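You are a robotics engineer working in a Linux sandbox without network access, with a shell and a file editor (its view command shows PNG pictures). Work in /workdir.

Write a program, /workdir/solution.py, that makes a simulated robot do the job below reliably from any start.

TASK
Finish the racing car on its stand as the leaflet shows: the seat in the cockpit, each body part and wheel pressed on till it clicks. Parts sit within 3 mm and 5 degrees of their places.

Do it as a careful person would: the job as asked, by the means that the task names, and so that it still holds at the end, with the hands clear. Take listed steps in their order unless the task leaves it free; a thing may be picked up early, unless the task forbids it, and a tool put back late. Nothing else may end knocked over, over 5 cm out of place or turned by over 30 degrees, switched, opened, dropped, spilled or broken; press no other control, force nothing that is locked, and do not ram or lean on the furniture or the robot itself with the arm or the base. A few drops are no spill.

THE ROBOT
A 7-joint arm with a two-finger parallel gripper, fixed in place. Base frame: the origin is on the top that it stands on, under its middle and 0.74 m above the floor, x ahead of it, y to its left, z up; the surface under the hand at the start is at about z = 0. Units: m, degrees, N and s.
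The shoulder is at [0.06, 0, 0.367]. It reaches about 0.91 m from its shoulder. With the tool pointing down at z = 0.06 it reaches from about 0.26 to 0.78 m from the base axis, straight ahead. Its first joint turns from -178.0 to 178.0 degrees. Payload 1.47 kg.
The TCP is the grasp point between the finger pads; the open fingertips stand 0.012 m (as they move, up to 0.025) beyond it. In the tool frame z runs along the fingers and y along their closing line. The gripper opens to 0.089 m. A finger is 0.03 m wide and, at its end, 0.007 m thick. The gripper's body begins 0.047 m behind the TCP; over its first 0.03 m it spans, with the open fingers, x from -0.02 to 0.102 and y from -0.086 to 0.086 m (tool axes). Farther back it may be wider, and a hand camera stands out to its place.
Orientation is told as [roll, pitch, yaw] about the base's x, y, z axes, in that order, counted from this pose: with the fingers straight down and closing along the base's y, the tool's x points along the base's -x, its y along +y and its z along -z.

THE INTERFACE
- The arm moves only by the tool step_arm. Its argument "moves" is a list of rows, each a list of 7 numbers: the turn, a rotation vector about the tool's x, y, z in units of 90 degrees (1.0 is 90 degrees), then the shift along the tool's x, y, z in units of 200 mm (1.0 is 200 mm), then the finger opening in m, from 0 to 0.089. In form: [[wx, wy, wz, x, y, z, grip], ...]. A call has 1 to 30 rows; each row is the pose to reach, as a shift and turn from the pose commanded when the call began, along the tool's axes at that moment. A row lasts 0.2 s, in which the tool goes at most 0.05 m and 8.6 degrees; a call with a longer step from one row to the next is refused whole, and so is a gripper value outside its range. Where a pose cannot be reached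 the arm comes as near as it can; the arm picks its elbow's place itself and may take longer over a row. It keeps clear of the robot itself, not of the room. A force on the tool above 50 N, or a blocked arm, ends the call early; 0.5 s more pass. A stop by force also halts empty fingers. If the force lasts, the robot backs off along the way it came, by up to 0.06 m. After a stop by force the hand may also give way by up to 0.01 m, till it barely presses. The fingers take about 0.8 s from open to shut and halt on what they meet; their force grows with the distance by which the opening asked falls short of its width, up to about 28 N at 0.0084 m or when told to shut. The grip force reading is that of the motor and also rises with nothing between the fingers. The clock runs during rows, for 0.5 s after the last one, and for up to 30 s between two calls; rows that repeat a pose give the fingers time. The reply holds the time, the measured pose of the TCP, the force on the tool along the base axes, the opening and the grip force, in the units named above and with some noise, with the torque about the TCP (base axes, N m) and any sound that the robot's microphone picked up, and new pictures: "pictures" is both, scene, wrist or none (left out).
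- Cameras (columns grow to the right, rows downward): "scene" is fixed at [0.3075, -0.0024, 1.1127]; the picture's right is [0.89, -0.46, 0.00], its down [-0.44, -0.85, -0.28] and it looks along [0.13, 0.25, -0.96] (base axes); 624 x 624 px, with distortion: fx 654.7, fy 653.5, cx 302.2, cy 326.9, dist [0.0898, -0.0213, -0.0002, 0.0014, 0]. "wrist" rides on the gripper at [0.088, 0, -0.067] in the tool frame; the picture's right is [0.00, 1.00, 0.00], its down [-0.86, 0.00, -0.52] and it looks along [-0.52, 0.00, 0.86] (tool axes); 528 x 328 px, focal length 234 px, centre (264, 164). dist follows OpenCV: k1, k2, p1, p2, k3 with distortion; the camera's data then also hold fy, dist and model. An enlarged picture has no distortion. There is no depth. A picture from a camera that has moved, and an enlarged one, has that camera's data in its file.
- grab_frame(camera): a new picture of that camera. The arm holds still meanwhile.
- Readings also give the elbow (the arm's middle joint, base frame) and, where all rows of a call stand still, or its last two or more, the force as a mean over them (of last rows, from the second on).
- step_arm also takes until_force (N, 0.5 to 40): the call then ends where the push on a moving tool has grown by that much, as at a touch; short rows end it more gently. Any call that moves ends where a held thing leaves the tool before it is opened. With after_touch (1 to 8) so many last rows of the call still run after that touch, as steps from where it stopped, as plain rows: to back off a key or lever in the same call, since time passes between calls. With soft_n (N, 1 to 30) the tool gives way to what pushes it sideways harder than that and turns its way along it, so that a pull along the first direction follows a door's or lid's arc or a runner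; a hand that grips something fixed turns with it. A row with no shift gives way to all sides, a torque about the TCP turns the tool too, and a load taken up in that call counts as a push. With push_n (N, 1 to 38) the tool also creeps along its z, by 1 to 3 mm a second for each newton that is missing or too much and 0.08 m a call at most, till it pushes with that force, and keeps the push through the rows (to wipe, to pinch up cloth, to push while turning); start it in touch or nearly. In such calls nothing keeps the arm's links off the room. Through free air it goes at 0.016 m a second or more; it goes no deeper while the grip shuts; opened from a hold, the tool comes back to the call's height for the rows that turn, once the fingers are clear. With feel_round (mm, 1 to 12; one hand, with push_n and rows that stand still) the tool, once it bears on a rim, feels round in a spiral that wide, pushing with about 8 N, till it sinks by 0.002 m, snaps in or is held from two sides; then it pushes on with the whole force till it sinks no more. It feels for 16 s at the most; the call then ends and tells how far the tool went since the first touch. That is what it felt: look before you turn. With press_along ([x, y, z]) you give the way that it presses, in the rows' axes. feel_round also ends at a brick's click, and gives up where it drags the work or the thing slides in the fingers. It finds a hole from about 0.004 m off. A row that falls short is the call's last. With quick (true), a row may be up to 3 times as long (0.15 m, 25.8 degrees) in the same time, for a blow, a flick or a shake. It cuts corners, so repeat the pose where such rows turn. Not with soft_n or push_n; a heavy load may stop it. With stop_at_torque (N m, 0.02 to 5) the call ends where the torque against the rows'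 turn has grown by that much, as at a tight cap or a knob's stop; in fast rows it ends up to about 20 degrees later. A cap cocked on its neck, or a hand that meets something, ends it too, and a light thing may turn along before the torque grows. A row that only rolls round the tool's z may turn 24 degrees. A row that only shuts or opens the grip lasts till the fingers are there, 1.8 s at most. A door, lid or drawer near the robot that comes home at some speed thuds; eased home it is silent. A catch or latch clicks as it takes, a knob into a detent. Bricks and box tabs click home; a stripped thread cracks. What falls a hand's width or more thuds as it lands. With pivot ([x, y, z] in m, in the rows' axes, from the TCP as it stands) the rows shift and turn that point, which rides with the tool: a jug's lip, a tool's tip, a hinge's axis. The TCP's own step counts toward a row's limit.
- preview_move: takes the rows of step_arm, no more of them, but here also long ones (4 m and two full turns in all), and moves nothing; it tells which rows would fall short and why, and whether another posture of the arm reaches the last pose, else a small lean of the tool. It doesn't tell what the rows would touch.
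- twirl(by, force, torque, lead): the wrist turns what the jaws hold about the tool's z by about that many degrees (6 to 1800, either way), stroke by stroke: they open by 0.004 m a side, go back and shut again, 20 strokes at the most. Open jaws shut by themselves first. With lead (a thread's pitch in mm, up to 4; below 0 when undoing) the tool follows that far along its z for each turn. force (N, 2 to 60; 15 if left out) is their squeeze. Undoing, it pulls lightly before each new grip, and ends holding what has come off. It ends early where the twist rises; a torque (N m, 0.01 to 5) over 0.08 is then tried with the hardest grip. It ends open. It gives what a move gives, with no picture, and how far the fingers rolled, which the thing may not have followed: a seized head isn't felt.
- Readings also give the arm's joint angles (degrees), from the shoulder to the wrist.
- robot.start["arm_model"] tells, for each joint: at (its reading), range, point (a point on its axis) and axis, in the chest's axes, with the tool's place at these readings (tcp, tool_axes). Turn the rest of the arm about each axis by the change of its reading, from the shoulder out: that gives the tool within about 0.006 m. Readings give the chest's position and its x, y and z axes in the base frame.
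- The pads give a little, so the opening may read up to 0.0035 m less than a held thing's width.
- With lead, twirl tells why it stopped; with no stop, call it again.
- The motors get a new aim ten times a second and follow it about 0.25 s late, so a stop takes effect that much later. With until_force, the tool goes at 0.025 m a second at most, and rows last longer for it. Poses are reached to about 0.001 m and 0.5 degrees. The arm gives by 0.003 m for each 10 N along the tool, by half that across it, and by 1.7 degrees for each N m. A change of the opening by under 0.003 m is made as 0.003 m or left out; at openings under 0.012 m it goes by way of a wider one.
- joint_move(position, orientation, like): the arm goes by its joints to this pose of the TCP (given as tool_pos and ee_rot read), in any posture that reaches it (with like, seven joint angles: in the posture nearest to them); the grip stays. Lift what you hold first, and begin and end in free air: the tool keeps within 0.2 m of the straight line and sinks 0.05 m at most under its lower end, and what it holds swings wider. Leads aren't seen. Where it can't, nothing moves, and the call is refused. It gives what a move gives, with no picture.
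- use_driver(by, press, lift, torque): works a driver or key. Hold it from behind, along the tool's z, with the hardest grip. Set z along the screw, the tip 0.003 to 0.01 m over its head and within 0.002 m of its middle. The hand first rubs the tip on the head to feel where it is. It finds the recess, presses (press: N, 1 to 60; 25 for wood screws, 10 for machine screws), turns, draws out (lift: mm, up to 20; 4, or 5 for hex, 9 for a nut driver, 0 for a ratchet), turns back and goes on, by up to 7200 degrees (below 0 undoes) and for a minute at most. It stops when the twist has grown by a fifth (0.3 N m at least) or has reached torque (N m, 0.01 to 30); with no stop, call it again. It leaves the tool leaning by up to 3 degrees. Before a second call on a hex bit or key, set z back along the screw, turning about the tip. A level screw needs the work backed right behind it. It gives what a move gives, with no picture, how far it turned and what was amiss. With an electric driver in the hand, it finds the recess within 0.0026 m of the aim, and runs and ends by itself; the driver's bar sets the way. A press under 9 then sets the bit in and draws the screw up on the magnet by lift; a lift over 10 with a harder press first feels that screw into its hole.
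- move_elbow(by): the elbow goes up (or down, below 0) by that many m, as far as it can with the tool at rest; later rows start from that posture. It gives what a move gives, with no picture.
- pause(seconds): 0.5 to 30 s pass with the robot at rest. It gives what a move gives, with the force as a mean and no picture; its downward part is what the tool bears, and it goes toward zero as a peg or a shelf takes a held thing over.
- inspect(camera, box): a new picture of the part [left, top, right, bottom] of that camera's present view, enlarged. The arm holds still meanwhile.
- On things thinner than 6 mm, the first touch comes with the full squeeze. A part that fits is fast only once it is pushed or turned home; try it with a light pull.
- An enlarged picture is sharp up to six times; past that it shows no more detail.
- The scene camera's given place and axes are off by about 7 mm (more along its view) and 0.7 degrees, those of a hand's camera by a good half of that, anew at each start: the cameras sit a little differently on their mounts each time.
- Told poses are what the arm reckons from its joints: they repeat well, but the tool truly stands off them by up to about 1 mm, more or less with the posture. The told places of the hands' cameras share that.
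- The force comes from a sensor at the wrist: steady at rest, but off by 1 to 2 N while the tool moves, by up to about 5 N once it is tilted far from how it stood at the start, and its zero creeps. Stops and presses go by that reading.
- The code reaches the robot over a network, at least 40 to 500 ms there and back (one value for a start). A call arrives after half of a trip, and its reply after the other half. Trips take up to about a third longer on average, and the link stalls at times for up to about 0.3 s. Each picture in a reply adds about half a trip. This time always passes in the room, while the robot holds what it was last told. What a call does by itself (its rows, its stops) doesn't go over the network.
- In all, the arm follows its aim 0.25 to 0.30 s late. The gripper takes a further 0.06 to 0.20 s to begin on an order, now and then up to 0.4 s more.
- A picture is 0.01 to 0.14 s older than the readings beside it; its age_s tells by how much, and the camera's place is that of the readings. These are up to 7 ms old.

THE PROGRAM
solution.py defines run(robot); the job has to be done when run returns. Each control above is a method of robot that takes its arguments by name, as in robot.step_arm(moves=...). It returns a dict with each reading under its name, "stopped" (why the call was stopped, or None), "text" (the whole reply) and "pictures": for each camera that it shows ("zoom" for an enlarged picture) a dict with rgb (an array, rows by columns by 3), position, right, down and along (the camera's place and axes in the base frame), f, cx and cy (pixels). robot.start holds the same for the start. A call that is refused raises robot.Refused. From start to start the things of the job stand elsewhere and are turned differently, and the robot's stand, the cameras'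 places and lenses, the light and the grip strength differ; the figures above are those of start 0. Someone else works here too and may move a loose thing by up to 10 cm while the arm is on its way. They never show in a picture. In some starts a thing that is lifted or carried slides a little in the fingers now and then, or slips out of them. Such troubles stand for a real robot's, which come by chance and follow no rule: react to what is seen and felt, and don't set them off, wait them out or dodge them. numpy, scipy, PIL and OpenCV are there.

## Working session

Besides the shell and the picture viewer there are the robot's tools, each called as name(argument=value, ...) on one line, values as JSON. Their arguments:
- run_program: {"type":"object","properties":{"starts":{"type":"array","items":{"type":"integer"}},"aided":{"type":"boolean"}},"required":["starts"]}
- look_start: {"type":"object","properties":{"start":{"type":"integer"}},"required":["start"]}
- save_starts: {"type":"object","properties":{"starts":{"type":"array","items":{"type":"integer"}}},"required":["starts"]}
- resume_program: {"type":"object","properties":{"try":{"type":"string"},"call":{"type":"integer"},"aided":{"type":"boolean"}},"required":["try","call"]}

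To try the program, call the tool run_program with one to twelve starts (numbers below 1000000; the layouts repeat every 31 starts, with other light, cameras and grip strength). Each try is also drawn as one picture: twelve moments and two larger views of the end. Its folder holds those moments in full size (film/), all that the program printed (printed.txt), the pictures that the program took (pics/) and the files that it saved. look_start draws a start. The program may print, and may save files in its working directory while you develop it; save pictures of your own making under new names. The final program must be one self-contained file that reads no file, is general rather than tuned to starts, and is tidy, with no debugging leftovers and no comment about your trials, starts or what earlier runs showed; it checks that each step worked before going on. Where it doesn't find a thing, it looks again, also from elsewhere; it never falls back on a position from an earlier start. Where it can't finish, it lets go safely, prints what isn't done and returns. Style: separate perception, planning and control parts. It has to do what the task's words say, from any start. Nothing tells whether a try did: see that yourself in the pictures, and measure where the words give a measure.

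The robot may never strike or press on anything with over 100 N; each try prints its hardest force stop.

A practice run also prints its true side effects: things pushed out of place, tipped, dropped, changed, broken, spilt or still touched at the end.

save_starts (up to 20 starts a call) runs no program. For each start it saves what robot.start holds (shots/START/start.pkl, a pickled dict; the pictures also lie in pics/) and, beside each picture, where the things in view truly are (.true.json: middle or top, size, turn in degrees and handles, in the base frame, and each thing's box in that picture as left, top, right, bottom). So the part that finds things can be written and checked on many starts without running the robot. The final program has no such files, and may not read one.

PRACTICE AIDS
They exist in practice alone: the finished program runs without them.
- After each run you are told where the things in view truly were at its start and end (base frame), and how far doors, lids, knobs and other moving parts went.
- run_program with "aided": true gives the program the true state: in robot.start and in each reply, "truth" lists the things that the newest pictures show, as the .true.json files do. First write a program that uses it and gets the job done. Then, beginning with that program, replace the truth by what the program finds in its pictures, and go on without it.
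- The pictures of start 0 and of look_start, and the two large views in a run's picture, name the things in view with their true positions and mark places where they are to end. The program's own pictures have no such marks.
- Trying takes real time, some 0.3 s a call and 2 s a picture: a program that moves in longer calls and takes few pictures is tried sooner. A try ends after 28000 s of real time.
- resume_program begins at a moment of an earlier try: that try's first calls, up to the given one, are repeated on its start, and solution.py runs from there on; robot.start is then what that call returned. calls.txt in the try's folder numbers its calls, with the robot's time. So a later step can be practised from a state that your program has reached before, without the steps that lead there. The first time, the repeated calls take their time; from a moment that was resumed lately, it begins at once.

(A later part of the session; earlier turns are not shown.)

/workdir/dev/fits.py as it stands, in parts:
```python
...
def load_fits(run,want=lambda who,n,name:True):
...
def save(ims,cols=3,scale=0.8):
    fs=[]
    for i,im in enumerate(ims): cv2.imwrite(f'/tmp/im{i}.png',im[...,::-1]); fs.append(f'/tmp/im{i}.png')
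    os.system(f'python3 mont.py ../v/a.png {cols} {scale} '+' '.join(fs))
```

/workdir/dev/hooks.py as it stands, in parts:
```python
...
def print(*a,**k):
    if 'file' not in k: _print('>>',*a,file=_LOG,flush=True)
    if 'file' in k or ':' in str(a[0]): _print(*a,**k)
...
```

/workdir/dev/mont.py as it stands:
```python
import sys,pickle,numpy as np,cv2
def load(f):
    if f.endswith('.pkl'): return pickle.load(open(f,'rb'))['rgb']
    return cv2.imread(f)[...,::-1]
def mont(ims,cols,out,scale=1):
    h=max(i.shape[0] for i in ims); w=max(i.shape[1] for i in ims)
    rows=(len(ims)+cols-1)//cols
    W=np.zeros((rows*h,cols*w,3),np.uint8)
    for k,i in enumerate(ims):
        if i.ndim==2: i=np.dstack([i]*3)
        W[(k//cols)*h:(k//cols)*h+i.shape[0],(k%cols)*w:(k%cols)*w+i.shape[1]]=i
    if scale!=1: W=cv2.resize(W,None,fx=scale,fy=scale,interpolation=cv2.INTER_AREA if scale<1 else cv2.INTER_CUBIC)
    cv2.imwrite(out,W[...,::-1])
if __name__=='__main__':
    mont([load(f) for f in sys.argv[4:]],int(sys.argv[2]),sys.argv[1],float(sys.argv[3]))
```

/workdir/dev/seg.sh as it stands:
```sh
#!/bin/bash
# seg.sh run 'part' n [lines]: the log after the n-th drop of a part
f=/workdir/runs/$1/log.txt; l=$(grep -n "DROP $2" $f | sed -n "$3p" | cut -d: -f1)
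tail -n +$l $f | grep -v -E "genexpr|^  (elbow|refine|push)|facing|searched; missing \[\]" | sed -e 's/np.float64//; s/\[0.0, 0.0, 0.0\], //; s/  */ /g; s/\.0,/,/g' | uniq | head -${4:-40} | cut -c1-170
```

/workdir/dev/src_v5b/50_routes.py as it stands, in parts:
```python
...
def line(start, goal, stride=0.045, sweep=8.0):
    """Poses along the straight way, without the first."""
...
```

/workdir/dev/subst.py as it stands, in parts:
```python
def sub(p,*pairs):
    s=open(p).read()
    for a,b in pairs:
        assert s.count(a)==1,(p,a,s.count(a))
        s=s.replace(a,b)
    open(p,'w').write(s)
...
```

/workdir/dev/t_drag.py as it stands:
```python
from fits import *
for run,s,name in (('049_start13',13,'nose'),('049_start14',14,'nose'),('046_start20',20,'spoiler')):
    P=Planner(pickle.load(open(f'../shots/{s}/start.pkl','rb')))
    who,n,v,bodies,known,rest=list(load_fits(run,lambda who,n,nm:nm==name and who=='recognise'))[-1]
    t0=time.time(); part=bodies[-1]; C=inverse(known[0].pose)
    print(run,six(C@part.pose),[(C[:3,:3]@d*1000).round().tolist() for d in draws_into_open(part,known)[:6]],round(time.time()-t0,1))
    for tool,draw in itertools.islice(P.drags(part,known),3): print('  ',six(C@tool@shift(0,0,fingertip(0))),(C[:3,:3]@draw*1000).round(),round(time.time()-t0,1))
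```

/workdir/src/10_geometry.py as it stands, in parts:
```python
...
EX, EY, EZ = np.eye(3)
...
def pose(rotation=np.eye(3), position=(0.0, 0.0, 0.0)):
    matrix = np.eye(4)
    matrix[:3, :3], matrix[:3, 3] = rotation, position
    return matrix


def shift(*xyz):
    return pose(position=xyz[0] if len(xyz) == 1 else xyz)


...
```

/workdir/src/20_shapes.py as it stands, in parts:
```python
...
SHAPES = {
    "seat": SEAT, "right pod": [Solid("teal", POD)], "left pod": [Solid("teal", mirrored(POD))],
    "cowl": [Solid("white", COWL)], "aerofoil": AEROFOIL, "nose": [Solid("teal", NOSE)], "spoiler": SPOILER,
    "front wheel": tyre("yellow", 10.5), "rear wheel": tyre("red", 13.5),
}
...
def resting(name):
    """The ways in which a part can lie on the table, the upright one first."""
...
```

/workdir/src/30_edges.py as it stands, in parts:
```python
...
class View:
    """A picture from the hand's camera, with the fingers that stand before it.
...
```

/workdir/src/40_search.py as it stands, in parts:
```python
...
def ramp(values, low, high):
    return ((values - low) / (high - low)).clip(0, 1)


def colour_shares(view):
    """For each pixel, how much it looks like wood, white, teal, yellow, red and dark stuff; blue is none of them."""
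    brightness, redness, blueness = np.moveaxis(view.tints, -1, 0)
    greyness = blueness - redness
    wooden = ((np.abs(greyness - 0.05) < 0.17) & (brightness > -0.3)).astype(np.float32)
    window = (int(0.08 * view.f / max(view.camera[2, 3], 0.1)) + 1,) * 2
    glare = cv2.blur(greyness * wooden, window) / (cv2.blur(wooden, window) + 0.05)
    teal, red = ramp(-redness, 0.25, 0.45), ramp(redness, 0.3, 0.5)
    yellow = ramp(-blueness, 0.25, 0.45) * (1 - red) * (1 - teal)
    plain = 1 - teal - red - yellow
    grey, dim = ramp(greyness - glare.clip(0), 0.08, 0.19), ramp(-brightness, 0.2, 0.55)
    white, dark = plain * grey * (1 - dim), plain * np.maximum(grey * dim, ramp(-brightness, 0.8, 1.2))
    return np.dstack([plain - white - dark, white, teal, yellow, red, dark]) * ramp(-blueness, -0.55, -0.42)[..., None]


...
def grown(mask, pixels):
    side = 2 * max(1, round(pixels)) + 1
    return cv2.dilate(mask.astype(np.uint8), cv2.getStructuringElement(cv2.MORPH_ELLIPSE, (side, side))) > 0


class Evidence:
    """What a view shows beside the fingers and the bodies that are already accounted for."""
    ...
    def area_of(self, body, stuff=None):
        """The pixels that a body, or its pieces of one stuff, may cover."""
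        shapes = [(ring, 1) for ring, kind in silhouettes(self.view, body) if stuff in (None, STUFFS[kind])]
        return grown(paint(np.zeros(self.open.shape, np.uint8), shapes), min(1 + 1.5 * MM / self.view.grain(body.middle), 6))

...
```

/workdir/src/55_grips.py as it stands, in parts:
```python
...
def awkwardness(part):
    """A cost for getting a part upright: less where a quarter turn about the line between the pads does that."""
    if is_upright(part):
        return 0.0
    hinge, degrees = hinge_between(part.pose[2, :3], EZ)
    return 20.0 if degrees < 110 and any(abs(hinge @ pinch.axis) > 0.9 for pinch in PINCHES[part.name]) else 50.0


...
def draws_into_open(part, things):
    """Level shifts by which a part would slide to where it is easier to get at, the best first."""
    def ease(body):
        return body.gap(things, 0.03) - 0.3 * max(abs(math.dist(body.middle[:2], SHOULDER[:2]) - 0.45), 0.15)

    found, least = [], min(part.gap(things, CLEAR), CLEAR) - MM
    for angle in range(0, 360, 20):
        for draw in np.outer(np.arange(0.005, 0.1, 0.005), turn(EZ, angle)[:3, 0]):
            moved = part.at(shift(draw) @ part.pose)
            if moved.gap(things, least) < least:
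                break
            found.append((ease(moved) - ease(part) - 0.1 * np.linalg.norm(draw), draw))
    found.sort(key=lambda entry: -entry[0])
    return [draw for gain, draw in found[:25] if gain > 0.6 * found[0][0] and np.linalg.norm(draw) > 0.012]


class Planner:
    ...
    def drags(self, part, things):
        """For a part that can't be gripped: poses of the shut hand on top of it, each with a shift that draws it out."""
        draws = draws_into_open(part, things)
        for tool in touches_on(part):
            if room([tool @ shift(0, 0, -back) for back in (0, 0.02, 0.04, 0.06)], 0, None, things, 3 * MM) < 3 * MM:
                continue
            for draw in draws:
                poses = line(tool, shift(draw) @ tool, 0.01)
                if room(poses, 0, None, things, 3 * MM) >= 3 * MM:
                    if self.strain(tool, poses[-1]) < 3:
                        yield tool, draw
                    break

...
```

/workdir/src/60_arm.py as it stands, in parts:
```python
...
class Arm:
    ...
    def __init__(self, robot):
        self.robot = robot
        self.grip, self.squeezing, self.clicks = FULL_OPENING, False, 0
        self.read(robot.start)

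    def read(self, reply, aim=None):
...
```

resume_program(try="051_start23", call=788)

```text
start 23: the program ran to its end; ended at 1180 s after 7 calls; force stops 0; side effects: none; picture: runs/054_start23/film.png
truly, at the start (base frame, m): racing seat middle [0.036, -0.246, 0.018], turned -15.0 degrees; front aerofoil middle [-0.026, -0.309, 0.008], turned -1.0 degrees; nose cone middle [0.233, -0.159, 0.009], turned 76.0 degrees; left side pod middle [0.11, -0.174, 0.012], turned 116.0 degrees; right side pod middle [0.155, -0.367, 0.012], turned 115.0 degrees; engine cowl middle [0.258, -0.361, 0.018], turned -72.0 degrees; tail spoiler middle [0.029, -0.398, 0.021], turned 2.0 degrees; yellow-ringed slick tyre middle [0.275, -0.106, 0.024], turned -90.0 degrees; red-ringed slick tyre middle [0.275, -0.03, 0.024], turned -90.0 degrees; yellow-ringed slick tyre middle [0.275, -0.434, 0.024], turned -90.0 degrees; red-ringed slick tyre middle [0.275, -0.51, 0.024], turned -90.0 degrees; car leaflet middle [0.443, -0.217, 0.133], turned -84.0 degrees
truly, at the end (base frame, m): racing seat middle [0.2, -0.27, 0.056], turned -90.0 degrees; front aerofoil middle [0.084, -0.27, 0.041], turned -91.0 degrees; nose cone middle [0.126, -0.27, 0.059], turned -90.0 degrees; left side pod middle [0.234, -0.241, 0.046], turned -90.0 degrees; right side pod middle [0.234, -0.298, 0.046], turned -90.0 degrees; engine cowl middle [0.273, -0.27, 0.068], turned -90.0 degrees; tail spoiler middle [0.35, -0.319, 0.03], turned -153.0 degrees; yellow-ringed slick tyre middle [0.275, -0.106, 0.024], turned -90.0 degrees; red-ringed slick tyre middle [0.275, -0.03, 0.024], turned -90.0 degrees; yellow-ringed slick tyre middle [0.275, -0.434, 0.024], turned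 -90.0 degrees; red-ringed slick tyre middle [0.275, -0.51, 0.024], turned -90.0 degrees; car leaflet middle [0.446, -0.217, 0.133], turned -84.0 degrees
[ 352.5  -322.1    85.2   138.28  115.21    0.22] [-0.2, 0.8, 0.7]
[ 325.2  -370.7    77.9   138.13  115.29    0.1 ] ['force: [-0.3, -0.2, 2.7]', 'moment: [-0.11, 0.02, -0.01]']
```

```bash
cd /workdir/dev; R=../runs/054_start23; timeout 60 python3 mont.py ../v/a.png 3 0.9 $R/p0.png $R/p1.png $R/p2.png ../runs/053_start23/p2.png ../runs/053_start23/p3.png ../runs/053_start23/p5.png
```

```text
(no output)
```

View /workdir/v/a.png

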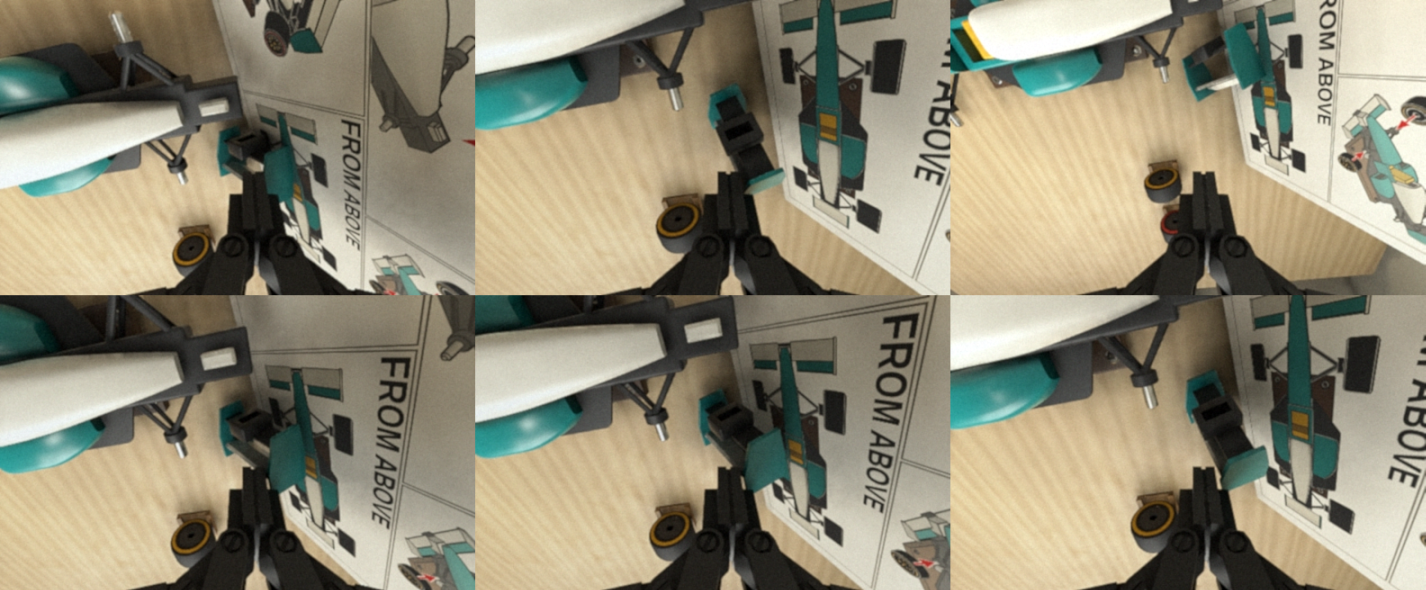

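```bash
cd /workdir; python3 - <<'E'
exec(open('dev/subst.py').read())
sub('src/55_grips.py',('''    """Level shifts by which a part would slide to where it is easier to get at, the best first."""
''','''    """Level shifts by which a part would get to where it is easier to grip, the best first.

    A tall part tips rather than slides, and has to be drawn far enough to fall over."""
'''),
('''            found.append((ease(moved) - ease(part) - 0.1 * np.linalg.norm(draw), draw))
''','''            found.append((ease(moved) - ease(part) - 0.2 * abs(np.linalg.norm(draw) - 1.6 * part.high[2]), draw))
'''))
E
cat dev/e9.py; cd dev; sed -i "s/for run,s,name in (/for run,s,name in (('051_start23',23,'spoiler'),/" t_drag.py; timeout 300 python3 t_drag.py; grep -n "step_arm" ../runs/051_start23/calls.txt | sed -n '/^77[0-9]:/p'
```

```text
# resume in a state of an earlier dev try: the bench is rebuilt from that try's last recognise dump
def run(robot):
    _B.append(_Count(robot)); R=_B[0]; now=robot.start
    st=min((pickle.load(open(f'/workdir/shots/{s}/start.pkl','rb'))|{'_':(r,s)} for r,s in CASES),key=lambda d:abs(np.array(d['tool_pos'])[1]-now['tool_pos'][1])); run_=st['_'][0]
    R.start=st; B=Builder(R); B.arm.read(now); B.arm.grip=min(now['gripper_width'],FULL_OPENING); eyes=B.eyes
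    f=open(f'/workdir/runs/{run_}/fits.pkl','rb')
    while True:
        try: d=pickle.load(f)
        except EOFError: break
        if d[0]=='recognise' and d[7] and d[7][0][0]==PART: last=d
    un=lambda p: Body(p[0],SHAPES[p[0]] if p[1] is None else [Solid(s,q/MM,pl) for s,q,pl in p[1]],p[2])
    known=[un(p) for p in last[8]]; eyes.mount=inverse(last[5])@last[6]; eyes.car=known[0]; eyes.leaflet=[b for b in known if b.name=='leaflet'][0]
    eyes.loose=[b for b in known if b.name in SHAPES and b.name!=PART]; eyes.note_cradles(); k=[w.part for w in STEPS].index(PART); eyes.to_do=STEPS[k:]
    eyes.may_be_tipped.add(PART); B.last_spot=last[7][0][2][:3,3]; _print(run_)
    _print(B.finish(STEPS[k])); B.stand_clear()
CASES,PART=[('049_start14',14)],'nose'
051_start23 [ 31.7 133.2  27.3 -32.2  77.5 -21.9] [[51.0, -61.0, 0.0], [48.0, -57.0, 0.0], [55.0, -65.0, 0.0], [58.0, -69.0, 0.0], [52.0, -30.0, 0.0], [48.0, -27.0, 0.0]] 0.1
   [ 49.3 136.1  61.6  -6.8 179.9  -0. ] [ 51. -61.   0.] 0.3
   [  49.3  136.1   62.2  132.  -122.4    0. ] [ 51. -61.   0.] 0.3
   [ 49.3 136.1  62.2 168.8 -62.5   0. ] [ 51. -61.   0.] 0.3
049_start13 [ 47.5  -7.8  11.  121.6  -2.6 129. ] [[28.0, 28.0, 0.0], [39.0, -10.0, 0.0], [40.0, 3.0, 0.0], [36.0, 17.0, 0.0], [32.0, 32.0, 0.0], [43.0, -12.0, 0.0]] 0.2
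   [ 58.4 -18.4  24.2 130.7 123.8   0. ] [28. 28.  0.] 0.4
   [  58.4  -18.4   24.2 -123.8  130.7   -0. ] [28. 28.  0.] 0.4
   [ 54.8 -36.2  25.  168.1  64.4   0. ] [28. 28.  0.] 0.5
049_start14 [ 50.9 -84.7  -0.    0.   -0.    3.9] [[30.0, -5.0, 0.0], [34.0, -6.0, 0.0], [30.0, -18.0, 0.0], [35.0, -20.0, 0.0], [39.0, -7.0, 0.0], [39.0, 7.0, 0.0]] 0.1
   [  49.   -56.8   17.8 -131.5  122.9   -0. ] [30. -5.  0.] 0.3
   [ 49.  -56.8  17.8 122.9 131.5   0. ] [30. -5.  0.] 0.3
   [ 48.4 -46.8  17.9  -6.1 179.9  -0. ] [30. -5.  0.] 0.3
046_start20 [  0.9 125.7   9.2 -77.2  -0.6   1.1] [[-80.0, -29.0, -0.0], [-75.0, -27.0, -0.0], [-85.0, -31.0, -0.0], [-89.0, -32.0, -0.0], [-70.0, -26.0, -0.0], [-66.0, -24.0, -0.0]] 0.2
   [-26.7 154.5  30.6  -2.9 180.   -0. ] [-80. -29.  -0.] 0.5
   [ -26.7  154.5   30.6 -129.3  125.2   -0. ] [-80. -29.  -0.] 0.5
   [-26.7 154.5  30.6 167.4 -66.2   0. ] [-80. -29.  -0.] 0.5
770:770 1126.9 s step_arm
771:771 1128.5 s step_arm
772:772 1129.5 s step_arm
773:773 1130.8 s step_arm
775:775 1135.5 s step_arm
776:776 1136.5 s step_arm
777:777 1138.1 s step_arm
```

```bash
cd /workdir; python3 - <<'E'
exec(open('dev/subst.py').read())
sub('src/55_grips.py',('''                poses = line(tool, shift(draw) @ tool, 0.01)
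''','''                poses = line(tool, shift(draw - 0.4 * np.ptp([part.low[2], part.high[2]]) * EZ) @ tool, 0.01)
'''))
E
sed -i "s/^CASES,PART=.*/CASES,PART=[('051_start23',23)],'spoiler'/" dev/e9.py; dev/build.sh dev/hooks.py dev/e9.py; cd dev; timeout 200 python3 t_drag.py
```

```text
051_start23 [ 31.7 133.2  27.3 -32.2  77.5 -21.9] [[51.0, -61.0, 0.0], [48.0, -57.0, 0.0], [55.0, -65.0, 0.0], [58.0, -69.0, 0.0], [52.0, -30.0, 0.0], [48.0, -27.0, 0.0]] 0.1
   [ 49.3 136.1  61.6  -6.8 179.9  -0. ] [ 51. -61.   0.] 0.3
   [  49.3  136.1   62.2  132.  -122.4    0. ] [ 51. -61.   0.] 0.3
   [ 49.3 136.1  62.2 168.8 -62.5   0. ] [ 51. -61.   0.] 0.3
049_start13 [ 47.5  -7.8  11.  121.6  -2.6 129. ] [[28.0, 28.0, 0.0], [39.0, -10.0, 0.0], [40.0, 3.0, 0.0], [36.0, 17.0, 0.0], [32.0, 32.0, 0.0], [43.0, -12.0, 0.0]] 0.2
   [ 58.4 -18.4  24.2 130.7 123.8   0. ] [28. 28.  0.] 0.4
   [  58.4  -18.4   24.2 -123.8  130.7   -0. ] [28. 28.  0.] 0.4
   [ 54.8 -36.2  25.  168.1  64.4   0. ] [28. 28.  0.] 0.4
049_start14 [ 50.9 -84.7  -0.    0.   -0.    3.9] [[30.0, -5.0, 0.0], [34.0, -6.0, 0.0], [30.0, -18.0, 0.0], [35.0, -20.0, 0.0], [39.0, -7.0, 0.0], [39.0, 7.0, 0.0]] 0.1
   [  49.   -56.8   17.8 -131.5  122.9   -0. ] [39.  7.  0.] 0.3
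   [ 49.  -56.8  17.8 122.9 131.5   0. ] [39.  7.  0.] 0.3
   [ 48.4 -46.8  17.9  -6.1 179.9  -0. ] [30. -5.  0.] 0.3
046_start20 [  0.9 125.7   9.2 -77.2  -0.6   1.1] [[-80.0, -29.0, -0.0], [-75.0, -27.0, -0.0], [-85.0, -31.0, -0.0], [-89.0, -32.0, -0.0], [-70.0, -26.0, -0.0], [-66.0, -24.0, -0.0]] 0.2
   [-26.7 154.5  30.6  -2.9 180.   -0. ] [-80. -29.  -0.] 0.5
   [ -26.7  154.5   30.6 -129.3  125.2   -0. ] [-80. -29.  -0.] 0.5
   [-26.7 154.5  30.6 167.4 -66.2   0. ] [-80. -29.  -0.] 0.5
```

resume_program(try="051_start23", call=773)

```text
start 23: the program ran to its end; ended at 1271 s after 79 calls; force stops 0; side effects: none; picture: runs/055_start23/film.png
truly, at the start (base frame, m): racing seat middle [0.036, -0.246, 0.018], turned -15.0 degrees; front aerofoil middle [-0.026, -0.309, 0.008], turned -1.0 degrees; nose cone middle [0.233, -0.159, 0.009], turned 76.0 degrees; left side pod middle [0.11, -0.174, 0.012], turned 116.0 degrees; right side pod middle [0.155, -0.367, 0.012], turned 115.0 degrees; engine cowl middle [0.258, -0.361, 0.018], turned -72.0 degrees; tail spoiler middle [0.029, -0.398, 0.021], turned 2.0 degrees; yellow-ringed slick tyre middle [0.275, -0.106, 0.024], turned -90.0 degrees; red-ringed slick tyre middle [0.275, -0.03, 0.024], turned -90.0 degrees; yellow-ringed slick tyre middle [0.275, -0.434, 0.024], turned -90.0 degrees; red-ringed slick tyre middle [0.275, -0.51, 0.024], turned -90.0 degrees; car leaflet middle [0.443, -0.217, 0.133], turned -84.0 degrees
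truly, at the end (base frame, m): racing seat middle [0.2, -0.27, 0.056], turned -90.0 degrees; front aerofoil middle [0.084, -0.27, 0.041], turned -91.0 degrees; nose cone middle [0.126, -0.27, 0.059], turned -90.0 degrees; left side pod middle [0.234, -0.241, 0.046], turned -90.0 degrees; right side pod middle [0.234, -0.298, 0.046], turned -90.0 degrees; engine cowl middle [0.273, -0.27, 0.068], turned -90.0 degrees; tail spoiler middle [0.343, -0.27, 0.071], turned -90.0 degrees; yellow-ringed slick tyre middle [0.275, -0.106, 0.024], turned -90.0 degrees; red-ringed slick tyre middle [0.275, -0.03, 0.024], turned -90.0 degrees; yellow-ringed slick tyre middle [0.275, -0.434, 0.024], turned -90.0 degrees; red-ringed slick tyre middle [0.275, -0.51, 0.024], turned -90.0 degrees; car leaflet middle [0.446, -0.216, 0.133], turned -84.0 degrees
051_start23
tail spoiler: no grip is to be had
True
```

```bash
cd /workdir; dev/seg.sh 051_start13 cowl 1 70 | cut -c1-200; cd dev; cat > t_rest.py <<'E'
from fits import *
for n in SHAPES:
    print(n,[(np.round(-r.pose[2,:3],2).tolist(),round(r.high[2]*1000),awkwardness(r)) for r in resting(n)])
E
timeout 100 python3 t_rest.py; cat fits.py | head -30
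```

```text
 DROP cowl [-21.74 49.44 98.16 -2.78 -2.44 22.19]
 ! travel INJECTED
>> engine cowl: INJECTED
 travel -> [ 4.07 0.44 0.42 180. -0. -27. ] j [-6, -28, 9, 138, 7, 43, -5.0] call 363
 rec#64 [0.377, 0.113, 0.015] ('cowl', [0.3878, 0.128, 0.014], -88.2, -0.01, 0.65)
 pick cowl ((4, 1, -12, 9, -9, 0), 0.0417, False)
 travel -> [ 16.88 0.32 0.12 194.14 12.1 9.21] j [1, 6, 10, 150, 18, 36, -7.0] call 369
 fit#65 refine cowl sup 0.90 moved [-0.69 -1.32 -0.03 10.89 0.11 -1.1 ]
 pick cowl ((4, 1, -12, 0, -9, 0), 0.0417, False)
 fit#66 refine cowl sup 0.73 moved [ 1.27 0.69 -1.46 8.16 5.51 0.24]
 rec#67 [0.387, 0.11, 0.017] ('cowl', [0.3887, 0.1266, 0.0188], -88.5, -0.31, 0.79)
>> engine cowl: it has been moved
 pick cowl ((4, 1, 0, 9, -9, 0), 0.0492, False)
 travel -> [ 11.53 0.29 0.11 192.17 27.83 -6. ] j [-0, 2, -1, 160, 60, 34, -55.0] call 378
 fit#68 refine cowl sup 0.87 moved [ 0.36 0.39 -1.37 1.8 2.89 0.47]
 pick cowl ((4, 1, 0, 9, -9, 0), 0.0492, False)
 fit#69 refine cowl sup 0.87 moved [ 0.16 -0.1 0.4 0.29 -0.19 -0.15]
 fit#70 load_in cowl sup 0.57 moved [ 0.69 -1.95 0.01 0.01 -0. 0.36]
 travel -> [-31.87 0.48 0.06 358.15 61.01 -2.5 ] j [-45, 52, -10, 103, 66, 78, 109.0] call 393
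 call 394 step_arm {'until_force': 3.5} stopped in row 24: FORCE | force: [0.1, -0.3, 0.5] / gripper_width: 0.0363
 set down
 travel -> [-31.92 0.44 0.42 180. 0. -27. ] j [-30, -28, -1, 138, -1, 43, 1.0] call 401
 rec#71 [0.468, -0.211, 0.015] ('cowl', [0.4506, -0.2135, 0.0134], 48, 0.07, 0.95)
 pick cowl ((4, -1, -12, 9, 0, 0), 0.0492, False)
 travel -> [-30.78 0.5 0.12 189.7 15.09 9.38] j [-32, 31, -4, 110, 21, 51, -11.0] call 408
 fit#72 refine cowl sup 0.65 moved [ 0.63 -0.73 -0.51 -4.24 -1.49 -1.31]
 pick cowl ((4, -1, -12, 9, 0, 0), 0.0492, False)
 fit#73 refine cowl sup 0.84 moved [ 0.04 0.55 -0.41 -1.2 1.41 0.06]
 fit#74 load_in cowl sup 0.34 moved [ 0.62 -2.49 0.01 -0.02 -0.05 0.2 ]
 fit#75 load_in cowl sup 0.84 moved [ -1.68 -2.7 0.49 -10.55 -0.54 0.13]
 travel -> [-20.73 0.47 0.05 114.92 -10.84 15.88] j [-19, 40, 2, 108, -14, 49, -51.0] call 422
 call 423 step_arm {'until_force': 3.5} stopped in row 19: FORCE | force: [-0.1, -0.2, 0.3] / gripper_width: 0.037
 set down
 pick cowl ((4, 1, -36, -9, 0, 0), 0.0492, False)
 travel -> [-29.28 0.46 0.1 287.01 36.28 -3.92] j [-32, 28, -11, 125, 58, 51, 47.0] call 430
 fit#76 refine cowl sup 0.74 moved [ 3.44 1.14 0.17 0.9 0.94 -0.63]
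 pick cowl ((4, 1, -36, -9, 0, 0), 0.0492, False)
 fit#77 refine cowl sup 0.84 moved [-5.09 -5.22 -0.47 2.11 -3.59 -0.21]
>> engine cowl: it has been moved
 pick cowl ((4, 1, -24, 0, 9, 0), 0.0492, False)
 travel -> [-27.78 0.45 0.11 286.9 22.25 -9.27] j [-24, 20, -10, 135, 58, 31, 50.0] call 439
 fit#78 refine cowl sup 0.74 moved [ 0.91 1.03 -0.2 0.74 0.48 0.21]
 pick cowl ((4, 1, -36, 9, 0, 0), 0.0492, False)
 travel -> [-28.77 0.43 0.1 282.79 32.22 -18.79] j [-30, 20, -10, 139, 82, 38, 19.0] call 444
 fit#79 refine cowl sup 0.71 moved [-0.5 -0.03 -0.15 0.34 0.08 0.04]
 pick cowl ((4, 1, -36, 9, 0, 0), 0.0492, False)
 fit#80 refine cowl sup 0.78 moved [ 0.47 -0.32 -0.26 0.05 -0.36 0.01]
 fit#81 load_in cowl sup 0.65 moved [ 2.52 0.47 0. -0.01 0.01 1.1 ]
 travel -> [-35.58 0.52 0.04 278.19 -58.89 9.54] j [-1, 64, -20, 84, -33, 71, 140.0] call 459
 call 460 step_arm {'until_force': 3.5} stopped in row 15: FORCE | force: [-0.8, -1.4, 0.2] / gripper_width: 0.0356
 set down
 travel -> [-35.66 0.44 0.42 180. 0. -27. ] j [-12, -29, -20, 137, -16, 44, 12.0] call 466
 rec#82 [0.482, -0.341, 0.015] None
 travel -> [-27.39 0.56 0.3 118.27 0. 0. ] j [-4, 21, -27, 98, 10, 64, -68.0] call 473
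 rec#83 [0.442, -0.36, 0.015] None
 travel -> [-43.99 0.56 0.3 241.67 0. 0. ] j [-36, 19, -9, 98, 3, 63, 60.0] call 481
 forgot front wheel 84
 rec#85 [0.485, -0.306, 0.015] None
 rec#86 [0.611, -0.068, 0.015] ('front wheel', [0.6095, -0.0738, 0.0211], -44.8, 1, 0.73)
 rec#87 [0.069, -0.09, 0.015] ('cowl', [0.0825, -0.0748, 0.025], -45.6, -0.84, 0.62)
 pick cowl None
>> engine cowl: no grip is to be had
 travel -> [-43.05 0.3 0.3 146.67 0. 0. ] j [-31, -33, -11, 152, -7, 61, -28.0] call 488
 rec#88 [0.114, -0.01, 0.015] None
 rec#89 [0.137, 0.257, 0.015] None
 travel -> [-116.89 0.3 0.3 212.84 0. 0. ] j [-101, -33, -15, 151, -9, 62, 41.0] call 495
 rec#90 [-0.008, -0.112, 0.015] None
 travel -> [-79.73 0.44 0.42 180. -0. -27. ] j [-71, -27, -7, 137, -6, 43, 5.0] call 501
 rec#91 [0.004, -0.108, 0.015] None
 rec#92 [0.524, -0.304, 0.015] None
seat [([-0.0, -0.0, -1.0], 36, 0.0), ([1.0, -0.0, -0.0], 20, 20.0), ([-1.0, -0.0, -0.0], 20, 20.0), ([-0.0, 1.0, -0.0], 32, 20.0), ([-0.0, -0.74, 0.68], 28, 50.0)]
right pod [([-0.0, -0.0, -1.0], 23, 0.0), ([-1.0, 0.0, 0.05], 26, 20.0), ([-0.01, 0.08, 1.0], 24, 50.0), ([1.0, 0.01, 0.05], 26, 20.0), ([-0.0, -1.0, -0.0], 57, 20.0)]
left pod [([-0.0, -0.0, -1.0], 23, 0.0), ([1.0, 0.0, 0.05], 26, 20.0), ([0.01, 0.08, 1.0], 24, 50.0), ([-1.0, 0.01, 0.05], 26, 20.0), ([-0.0, -1.0, -0.0], 57, 20.0)]
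cowl [([-0.0, -0.0, -1.0], 35, 0.0), ([1.0, 0.01, 0.05], 30, 50.0), ([-1.0, 0.01, 0.05], 30, 50.0), ([-0.01, 0.34, 0.94], 41, 50.0), ([0.5, 0.31, 0.81], 46, 50.0), ([-0.5, 0.31, 0.81], 46, 50.0), ([-0.0, -1.0, -0.0], 101, 20.0)]
aerofoil [([-0.0, -0.0, -1.0], 15, 0.0), ([-0.0, -0.08, 1.0], 15, 50.0), ([-0.0, 1.0, -0.01], 29, 50.0)]
nose [([-0.0, -0.0, -1.0], 18, 0.0), ([-0.01, -0.07, 1.0], 19, 50.0), ([1.0, -0.06, 0.06], 28, 50.0), ([-1.0, -0.06, 0.06], 28, 50.0), ([-0.0, 1.0, -0.0], 101, 20.0)]
spoiler [([-0.0, -0.0, -1.0], 41, 0.0), ([-0.0, 0.98, -0.21], 30, 20.0), ([-0.0, -1.0, -0.05], 28, 20.0), ([-0.0, -0.07, 1.0], 40, 50.0), ([1.0, -0.0, -0.0], 57, 20.0), ([-1.0, -0.0, -0.0], 57, 20.0)]
front wheel [([-0.0, -0.0, -1.0], 42, 0.0), ([1.0, -0.0, -0.0], 21, 20.0), ([-1.0, -0.0, -0.0], 21, 20.0)]
rear wheel [([-0.0, -0.0, -1.0], 42, 0.0), ([1.0, -0.0, -0.0], 27, 20.0), ([-1.0, -0.0, -0.0], 27, 20.0)]
from lib import *
def six(T): return np.r_[T[:3,3]*1000,np.degrees(rotation_vector(T))].round(1)
def unplain(p):
    name,solids,T=p
    return Body(name,SHAPES[name] if solids is None else [Solid(s,q/MM,pl) for s,q,pl in solids],T)
def load_fits(run,want=lambda who,n,name:True):
    f=open(f'../runs/{run}/fits.pkl','rb')
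    while True:
        try: who,n,jpg,fo,c,told,cam,bodies,others,rest=pickle.load(f)
        except EOFError: return
        if not want(who,n,bodies[0][0] if bodies else None): continue
        v=View(dict(rgb=cv2.imdecode(np.frombuffer(jpg,np.uint8),1),f=fo,cx=c[0],cy=c[1],right=told[:3,0],down=told[:3,1],along=told[:3,2],position=told[:3,3]),np.eye(4),inverse(told)@cam,0.05)
        v.fingers=[unplain(b) for b in others if b[0]=='hand'][0]; v.tool=v.fingers.pose
        yield who,n,v,[unplain(b) for b in bodies],[unplain(b) for b in others if b[0]!='hand'],rest
def save(ims,cols=3,scale=0.8):
    fs=[]
    for i,im in enumerate(ims): cv2.imwrite(f'/tmp/im{i}.png',im[...,::-1]); fs.append(f'/tmp/im{i}.png')
    os.system(f'python3 mont.py ../v/a.png {cols} {scale} '+' '.join(fs))
```

```bash
cd /workdir/dev; cat t_shares.py t_rec1.py t_rec.py; timeout 200 python3 t_shares.py 051_start13 82 83 85 92
```

```text
from fits import *
ims=[]
for who,n,v,bodies,known,rest in load_fits(sys.argv[1],lambda who,n,name: str(n) in sys.argv[2:]):
    sh=colour_shares(v); g=v.tints[...,2]-v.tints[...,1]
    ims+= [v.rgb.astype(np.uint8),cv2.applyColorMap((128+g*500).clip(0,255).astype(np.uint8),cv2.COLORMAP_JET)[...,::-1],(sh@np.array([[150,110,60],[255,255,255],[0,160,160],[255,220,0],[255,0,0],[0,0,0]])).clip(0,255).astype(np.uint8)]
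save(ims,6,0.48)
from fits import *
import lib
_fit=fit
def f2(body,views,known,*a):
    b,s=_fit(body,views,known,*a); v=Evidence(views[0],known).judge([b],0)
    print('  ',body.name,f'{body.low[2]*1000:.0f}',lies_flat(body),six(b.pose),f'{s:.2f}',v and f'{v[0][0]:.0f} {v[0][1]:.2f}',could_lie(b,lies_flat(body),known)); return b,s
lib.fit=f2
for who,n,v,bodies,known,(spot,width,cands) in load_fits(sys.argv[1],lambda who,n,name: who=='recognise' and str(n) in sys.argv[2:]):
    print(n); b,s=recognise([v],spot,width,[unplain(c) for c in cands],known); print(b and six(b.pose))
from fits import *
ims=[]
for run in sys.argv[1:]:
    for who,n,v,bodies,known,(spot,width,cands) in load_fits(run,lambda who,n,name: who=='recognise'):
        if len(cands)<10: continue
        t0=time.time(); b,s=recognise([v],spot,width,[unplain(c) for c in cands],known); old=bodies[0] if bodies else None
        if (b is None)!=(old is None) or (b and (b.name!=old.name or b.off(old)>0.003)) or (b and not lies_flat(b)):
            print(run,n,old and (old.name,six(old.pose)),'->',b and (b.name,six(b.pose),round(s,2),lies_flat(b)),f'{time.time()-t0:.1f}s',flush=True); ims.append(overlay(v,[b] if b else [],others=known))
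if ims: save(ims[:16],4,0.75)
```

View /workdir/v/a.png

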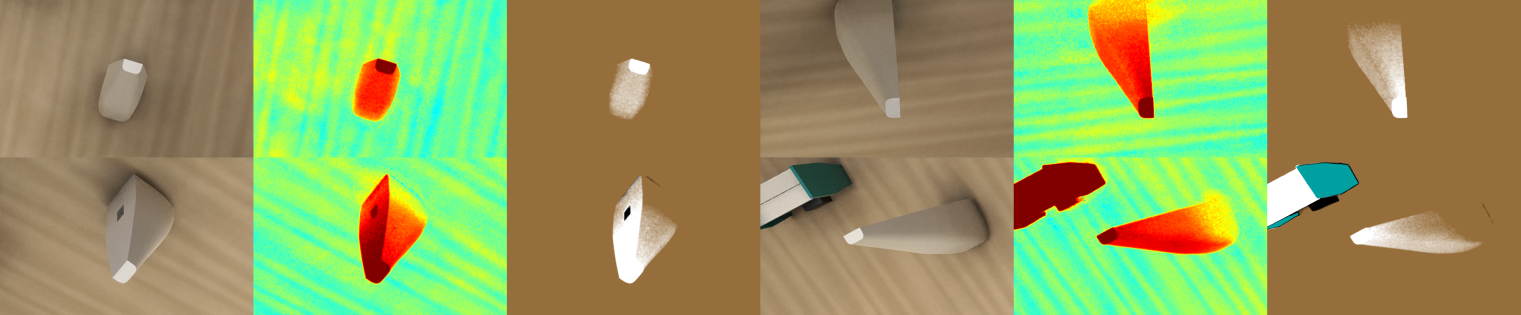

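```bash
cd /workdir; cp -r src dev/src_v5c; python3 - <<'E'
exec(open('dev/subst.py').read())
sub('src/40_search.py',('''    greyness = blueness - redness
    wooden = ((np.abs(greyness - 0.05) < 0.17) & (brightness > -0.3)).astype(np.float32)
    window = (int(0.08 * view.f / max(view.camera[2, 3], 0.1)) + 1,) * 2
    glare = cv2.blur(greyness * wooden, window) / (cv2.blur(wooden, window) + 0.05)
''','''    greyness, glare = blueness - redness, 0.17
    window = (int(0.08 * view.f / max(view.camera[2, 3], 0.1)) + 1,) * 2
    for _ in range(2):
        wooden = ((greyness > -0.12) & (greyness < glare + 0.05) & (brightness > -0.3)).astype(np.float32)
        glare = cv2.blur(greyness * wooden, window) / (cv2.blur(wooden, window) + 0.05)
'''),('ramp(greyness - glare.clip(0), 0.08, 0.19)','ramp(greyness - glare.clip(0), 0.06, 0.16)'))
E
cd dev; head -20 lib.py; timeout 200 python3 t_shares.py 051_start13 82 83 85 92; timeout 200 python3 t_rec1.py 051_start13 82 83 85 92 87 | grep -v "^   " ; ls ../runs | tr '\n' ' '
```

```text
import glob,pickle,sys,os,time,json,numpy as np,cv2
np.set_printoptions(precision=3,suppress=True,linewidth=200)
for f in sorted(glob.glob('/workdir/src/*.py')):
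    exec(compile(open(f).read(),f,'exec'))
from mont import mont
NAMES={'racing seat':'seat','right side pod':'right pod','left side pod':'left pod','engine cowl':'cowl','front aerofoil':'aerofoil','nose cone':'nose','tail spoiler':'spoiler','yellow-ringed slick tyre':'front wheel','red-ringed slick tyre':'rear wheel'}
def overlay(view,bodies,scale=1,others=()):
    im=cv2.resize(view.rgb.astype(np.uint8),None,fx=scale,fy=scale,interpolation=cv2.INTER_CUBIC)
    for b in bodies:
        if b.name in('hand','stand'):
            for ring,_ in silhouettes(view,b): cv2.polylines(im,[(ring*scale).clip(-3000,3000).astype(np.int32)],True,(0,255,0),1)
            continue
        o=Outline(view,b.solids,inverse(view.camera)@b.pose,[(c.solids,inverse(view.camera)@c.pose) for c in list(bodies)+list(others) if c is not b],4)
        for p in o.pixels: cv2.circle(im,tuple(int(v*16) for v in p*scale*1.0-0.5),12,(255,0,255),-1,8,4)
    return im
def load_pic(f):
    d=json.load(open(f[:-4]+'.json')); d['rgb']=cv2.imread(f)[...,::-1].copy(); return d
82
[ 480.6 -334.3   50.4   36.3 -105.2 -105.2]
83
[ 480.6 -334.4   50.6   39.5 -103.3 -102.7]
85
[ 480.2 -334.    50.3   36.2 -105.5 -105.4]
87
[  82.5  -74.9   25.   -61.5 -133.6    1.7]
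92
[ 477.2 -335.    50.8    8.7 -123.2 -120.6]
003_start8 004_start25 005_start25 006_start17 007_start17 008_start25 009_start25 010_start23 010_start4 011_start14 012_start14 013_start14 014_start14 015_start14 016_start1 016_start14 016_start3 016_start5 017_start0 017_start10 017_start2 017_start4 017_start6 017_start7 017_start8 017_start9 018_start2 019_start2 020_start2 021_start4 021_start6 022_start13 023_start13 024_start13 024_start16 024_start19 024_start2 025_start11 025_start12 025_start13 025_start16 025_start19 026_start11 026_start13 026_start15 026_start17 026_start23 027_start11 027_start13 027_start15 028_start11 028_start13 028_start15 029_start14 029_start18 029_start20 029_start28 030_start13 030_start15 030_start18 030_start20 030_start21 030_start22 031_start23 032_start21 032_start23 032_start24 032_start26 032_start27 032_start28 032_start29 032_start30 033_start0 033_start1 033_start27 033_start3 033_start5 033_start7 034_start10 034_start12 034_start8 034_start9 035_start0 035_start2 036_start0 036_start2 036_start4 037_start0 037_start2 037_start4 038_start2 039_start2 040_start2 040_start7 041_start25 042_start25 042_start26 043_start25 043_start26 044_start20 044_start24 044_start30 045_start1 045_start20 046_start1 046_start20 047_start31 047_start32 047_start33 047_start34 047_start35 047_start36 047_start37 047_start38 048_start1 048_start7 049_start13 049_start14 049_start3 050_start14 051_start10 051_start13 051_start23 051_start5 052_start5 053_start23 054_start23 055_start23 
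```

View /workdir/v/a.png

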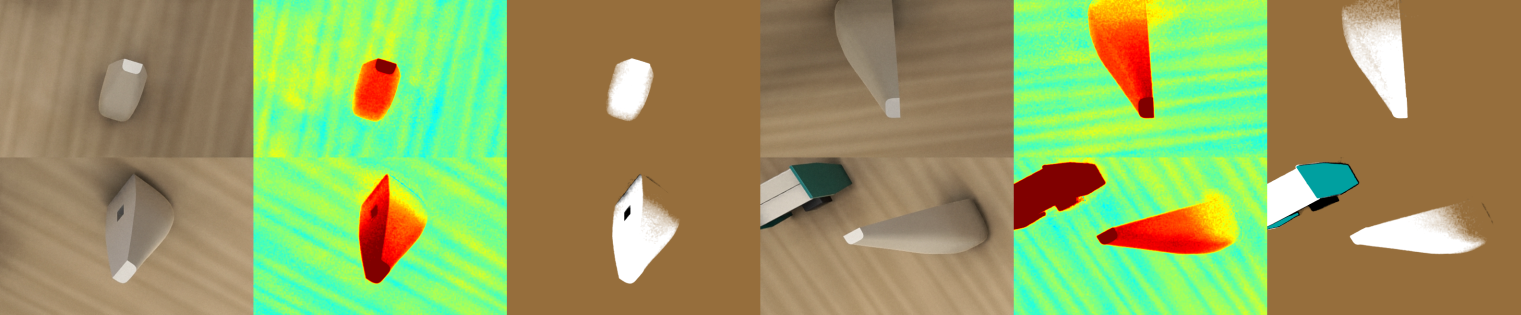

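```bash
cd /workdir/dev; cat > t_white.py <<'E'
from fits import *
old={}; 
for f in sorted(glob.glob('/workdir/dev/src_v5c/[1-4]0*.py')): exec(compile(open(f).read(),f,'exec'),old)
res=[]
def test(tag,v):
    a,b=old['colour_shares'](v),colour_shares(v)
    wa,wb=(1-a[...,0])>0.6,(1-b[...,0])>0.6
    new=wb&~grown(wa,6); res.append((new.mean(),tag,v.rgb.astype(np.uint8),a,b)); res.sort(key=lambda r:-r[0]); del res[9:]; return new.mean()
for s in sorted(os.listdir('../shots')):
    p=pickle.load(open(f'../shots/{s}/start.pkl','rb'))['pictures']['wrist']; test(s,View(p,np.eye(4),np.eye(4),0.05))
for run in sorted(os.listdir('../runs')):
    if run<'040' or not os.path.exists(f'../runs/{run}/fits.pkl'): continue
    for who,n,v,*_ in load_fits(run,lambda who,n,name: n%4==0 and who in('recognise','refine')): test((run,n),v)
col=lambda sh:(sh@np.array([[150,110,60],[255,255,255],[0,160,160],[255,220,0],[255,0,0],[0,0,0]])).clip(0,255).astype(np.uint8)
print([(round(r[0],3),r[1]) for r in res]); save([im for r in res[:8] for im in (r[2],col(r[3]),col(r[4]))],6,0.48)
E
timeout 550 python3 t_white.py
```

```text
[(np.float64(0.172), ('049_start3', 80)), (np.float64(0.16), ('051_start23', 152)), (np.float64(0.142), ('049_start3', 88)), (np.float64(0.134), ('051_start10', 196)), (np.float64(0.127), ('049_start3', 72)), (np.float64(0.094), '27'), (np.float64(0.082), ('047_start38', 12)), (np.float64(0.082), ('051_start23', 148)), (np.float64(0.077), ('051_start13', 152))]
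```

View /workdir/v/a.png

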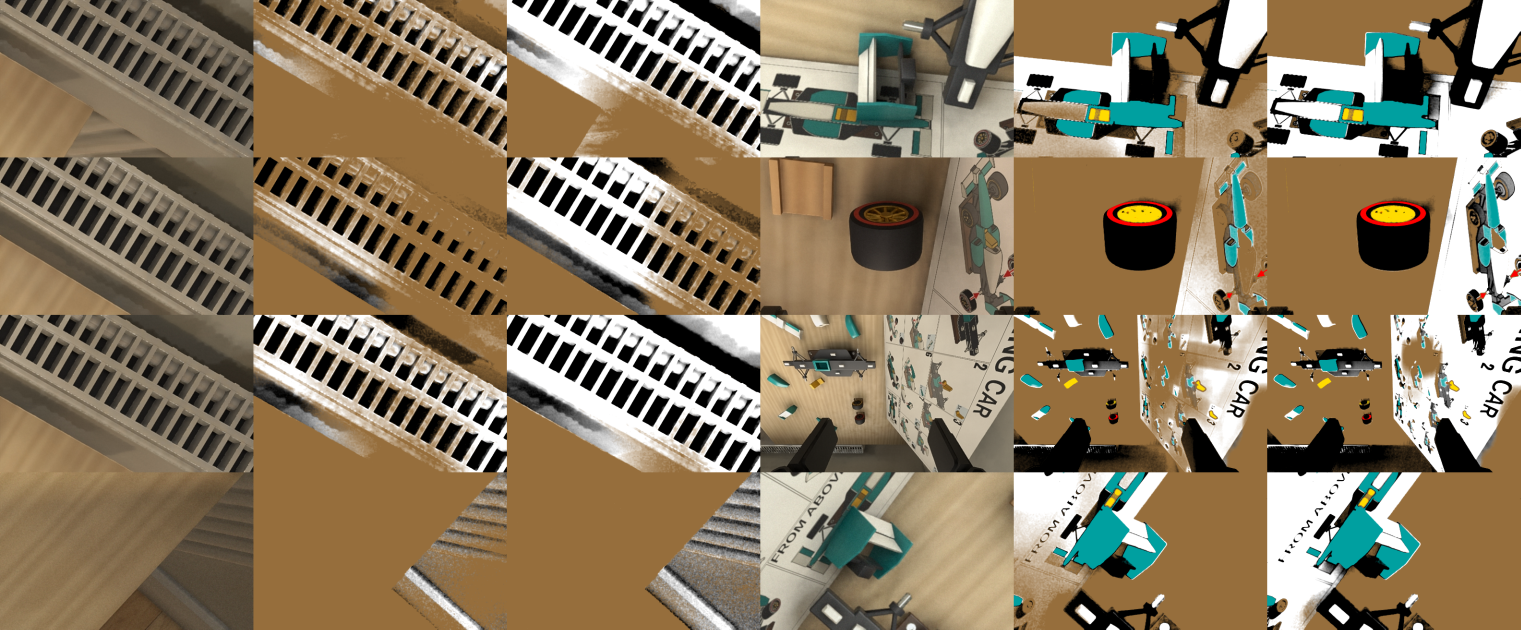

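```bash
cd /workdir/dev; python3 - <<'E'
s=open('t_white.py').read()
s=s.replace("def test(tag,v):","def test(tag,v,known):").replace("new=wb&~grown(wa,6);","new=wb&~grown(wa,6)&~np.any([Evidence.area_of(E(v),k) for k in known],axis=0);")
s=s.replace("res=[]","res=[]\nclass E:\n    def __init__(s,v): s.view=v; s.open=np.ones(v.size[::-1],bool)")
s=s[:s.index("for s in sorted(os.listdir('../shots'))")]+s[s.index("for run in sorted"):]
s=s.replace("for who,n,v,*_ in load_fits(run,lambda who,n,name: n%4==0 and who in('recognise','refine')): test((run,n),v)","for who,n,v,bodies,known,_ in load_fits(run,lambda who,n,name: name and n%2==0 and who in('recognise','refine')): test((run,n),v,known+bodies)")
open('t_white.py','w').write(s)
E
timeout 550 python3 t_white.py
```

```text
[(np.float64(0.085), ('043_start26', 50)), (np.float64(0.063), ('043_start25', 92)), (np.float64(0.045), ('049_start3', 144)), (np.float64(0.035), ('047_start34', 72)), (np.float64(0.033), ('040_start2', 1004)), (np.float64(0.028), ('043_start26', 22)), (np.float64(0.014), ('040_start2', 794)), (np.float64(0.014), ('047_start34', 40)), (np.float64(0.014), ('044_start24', 140))]
```

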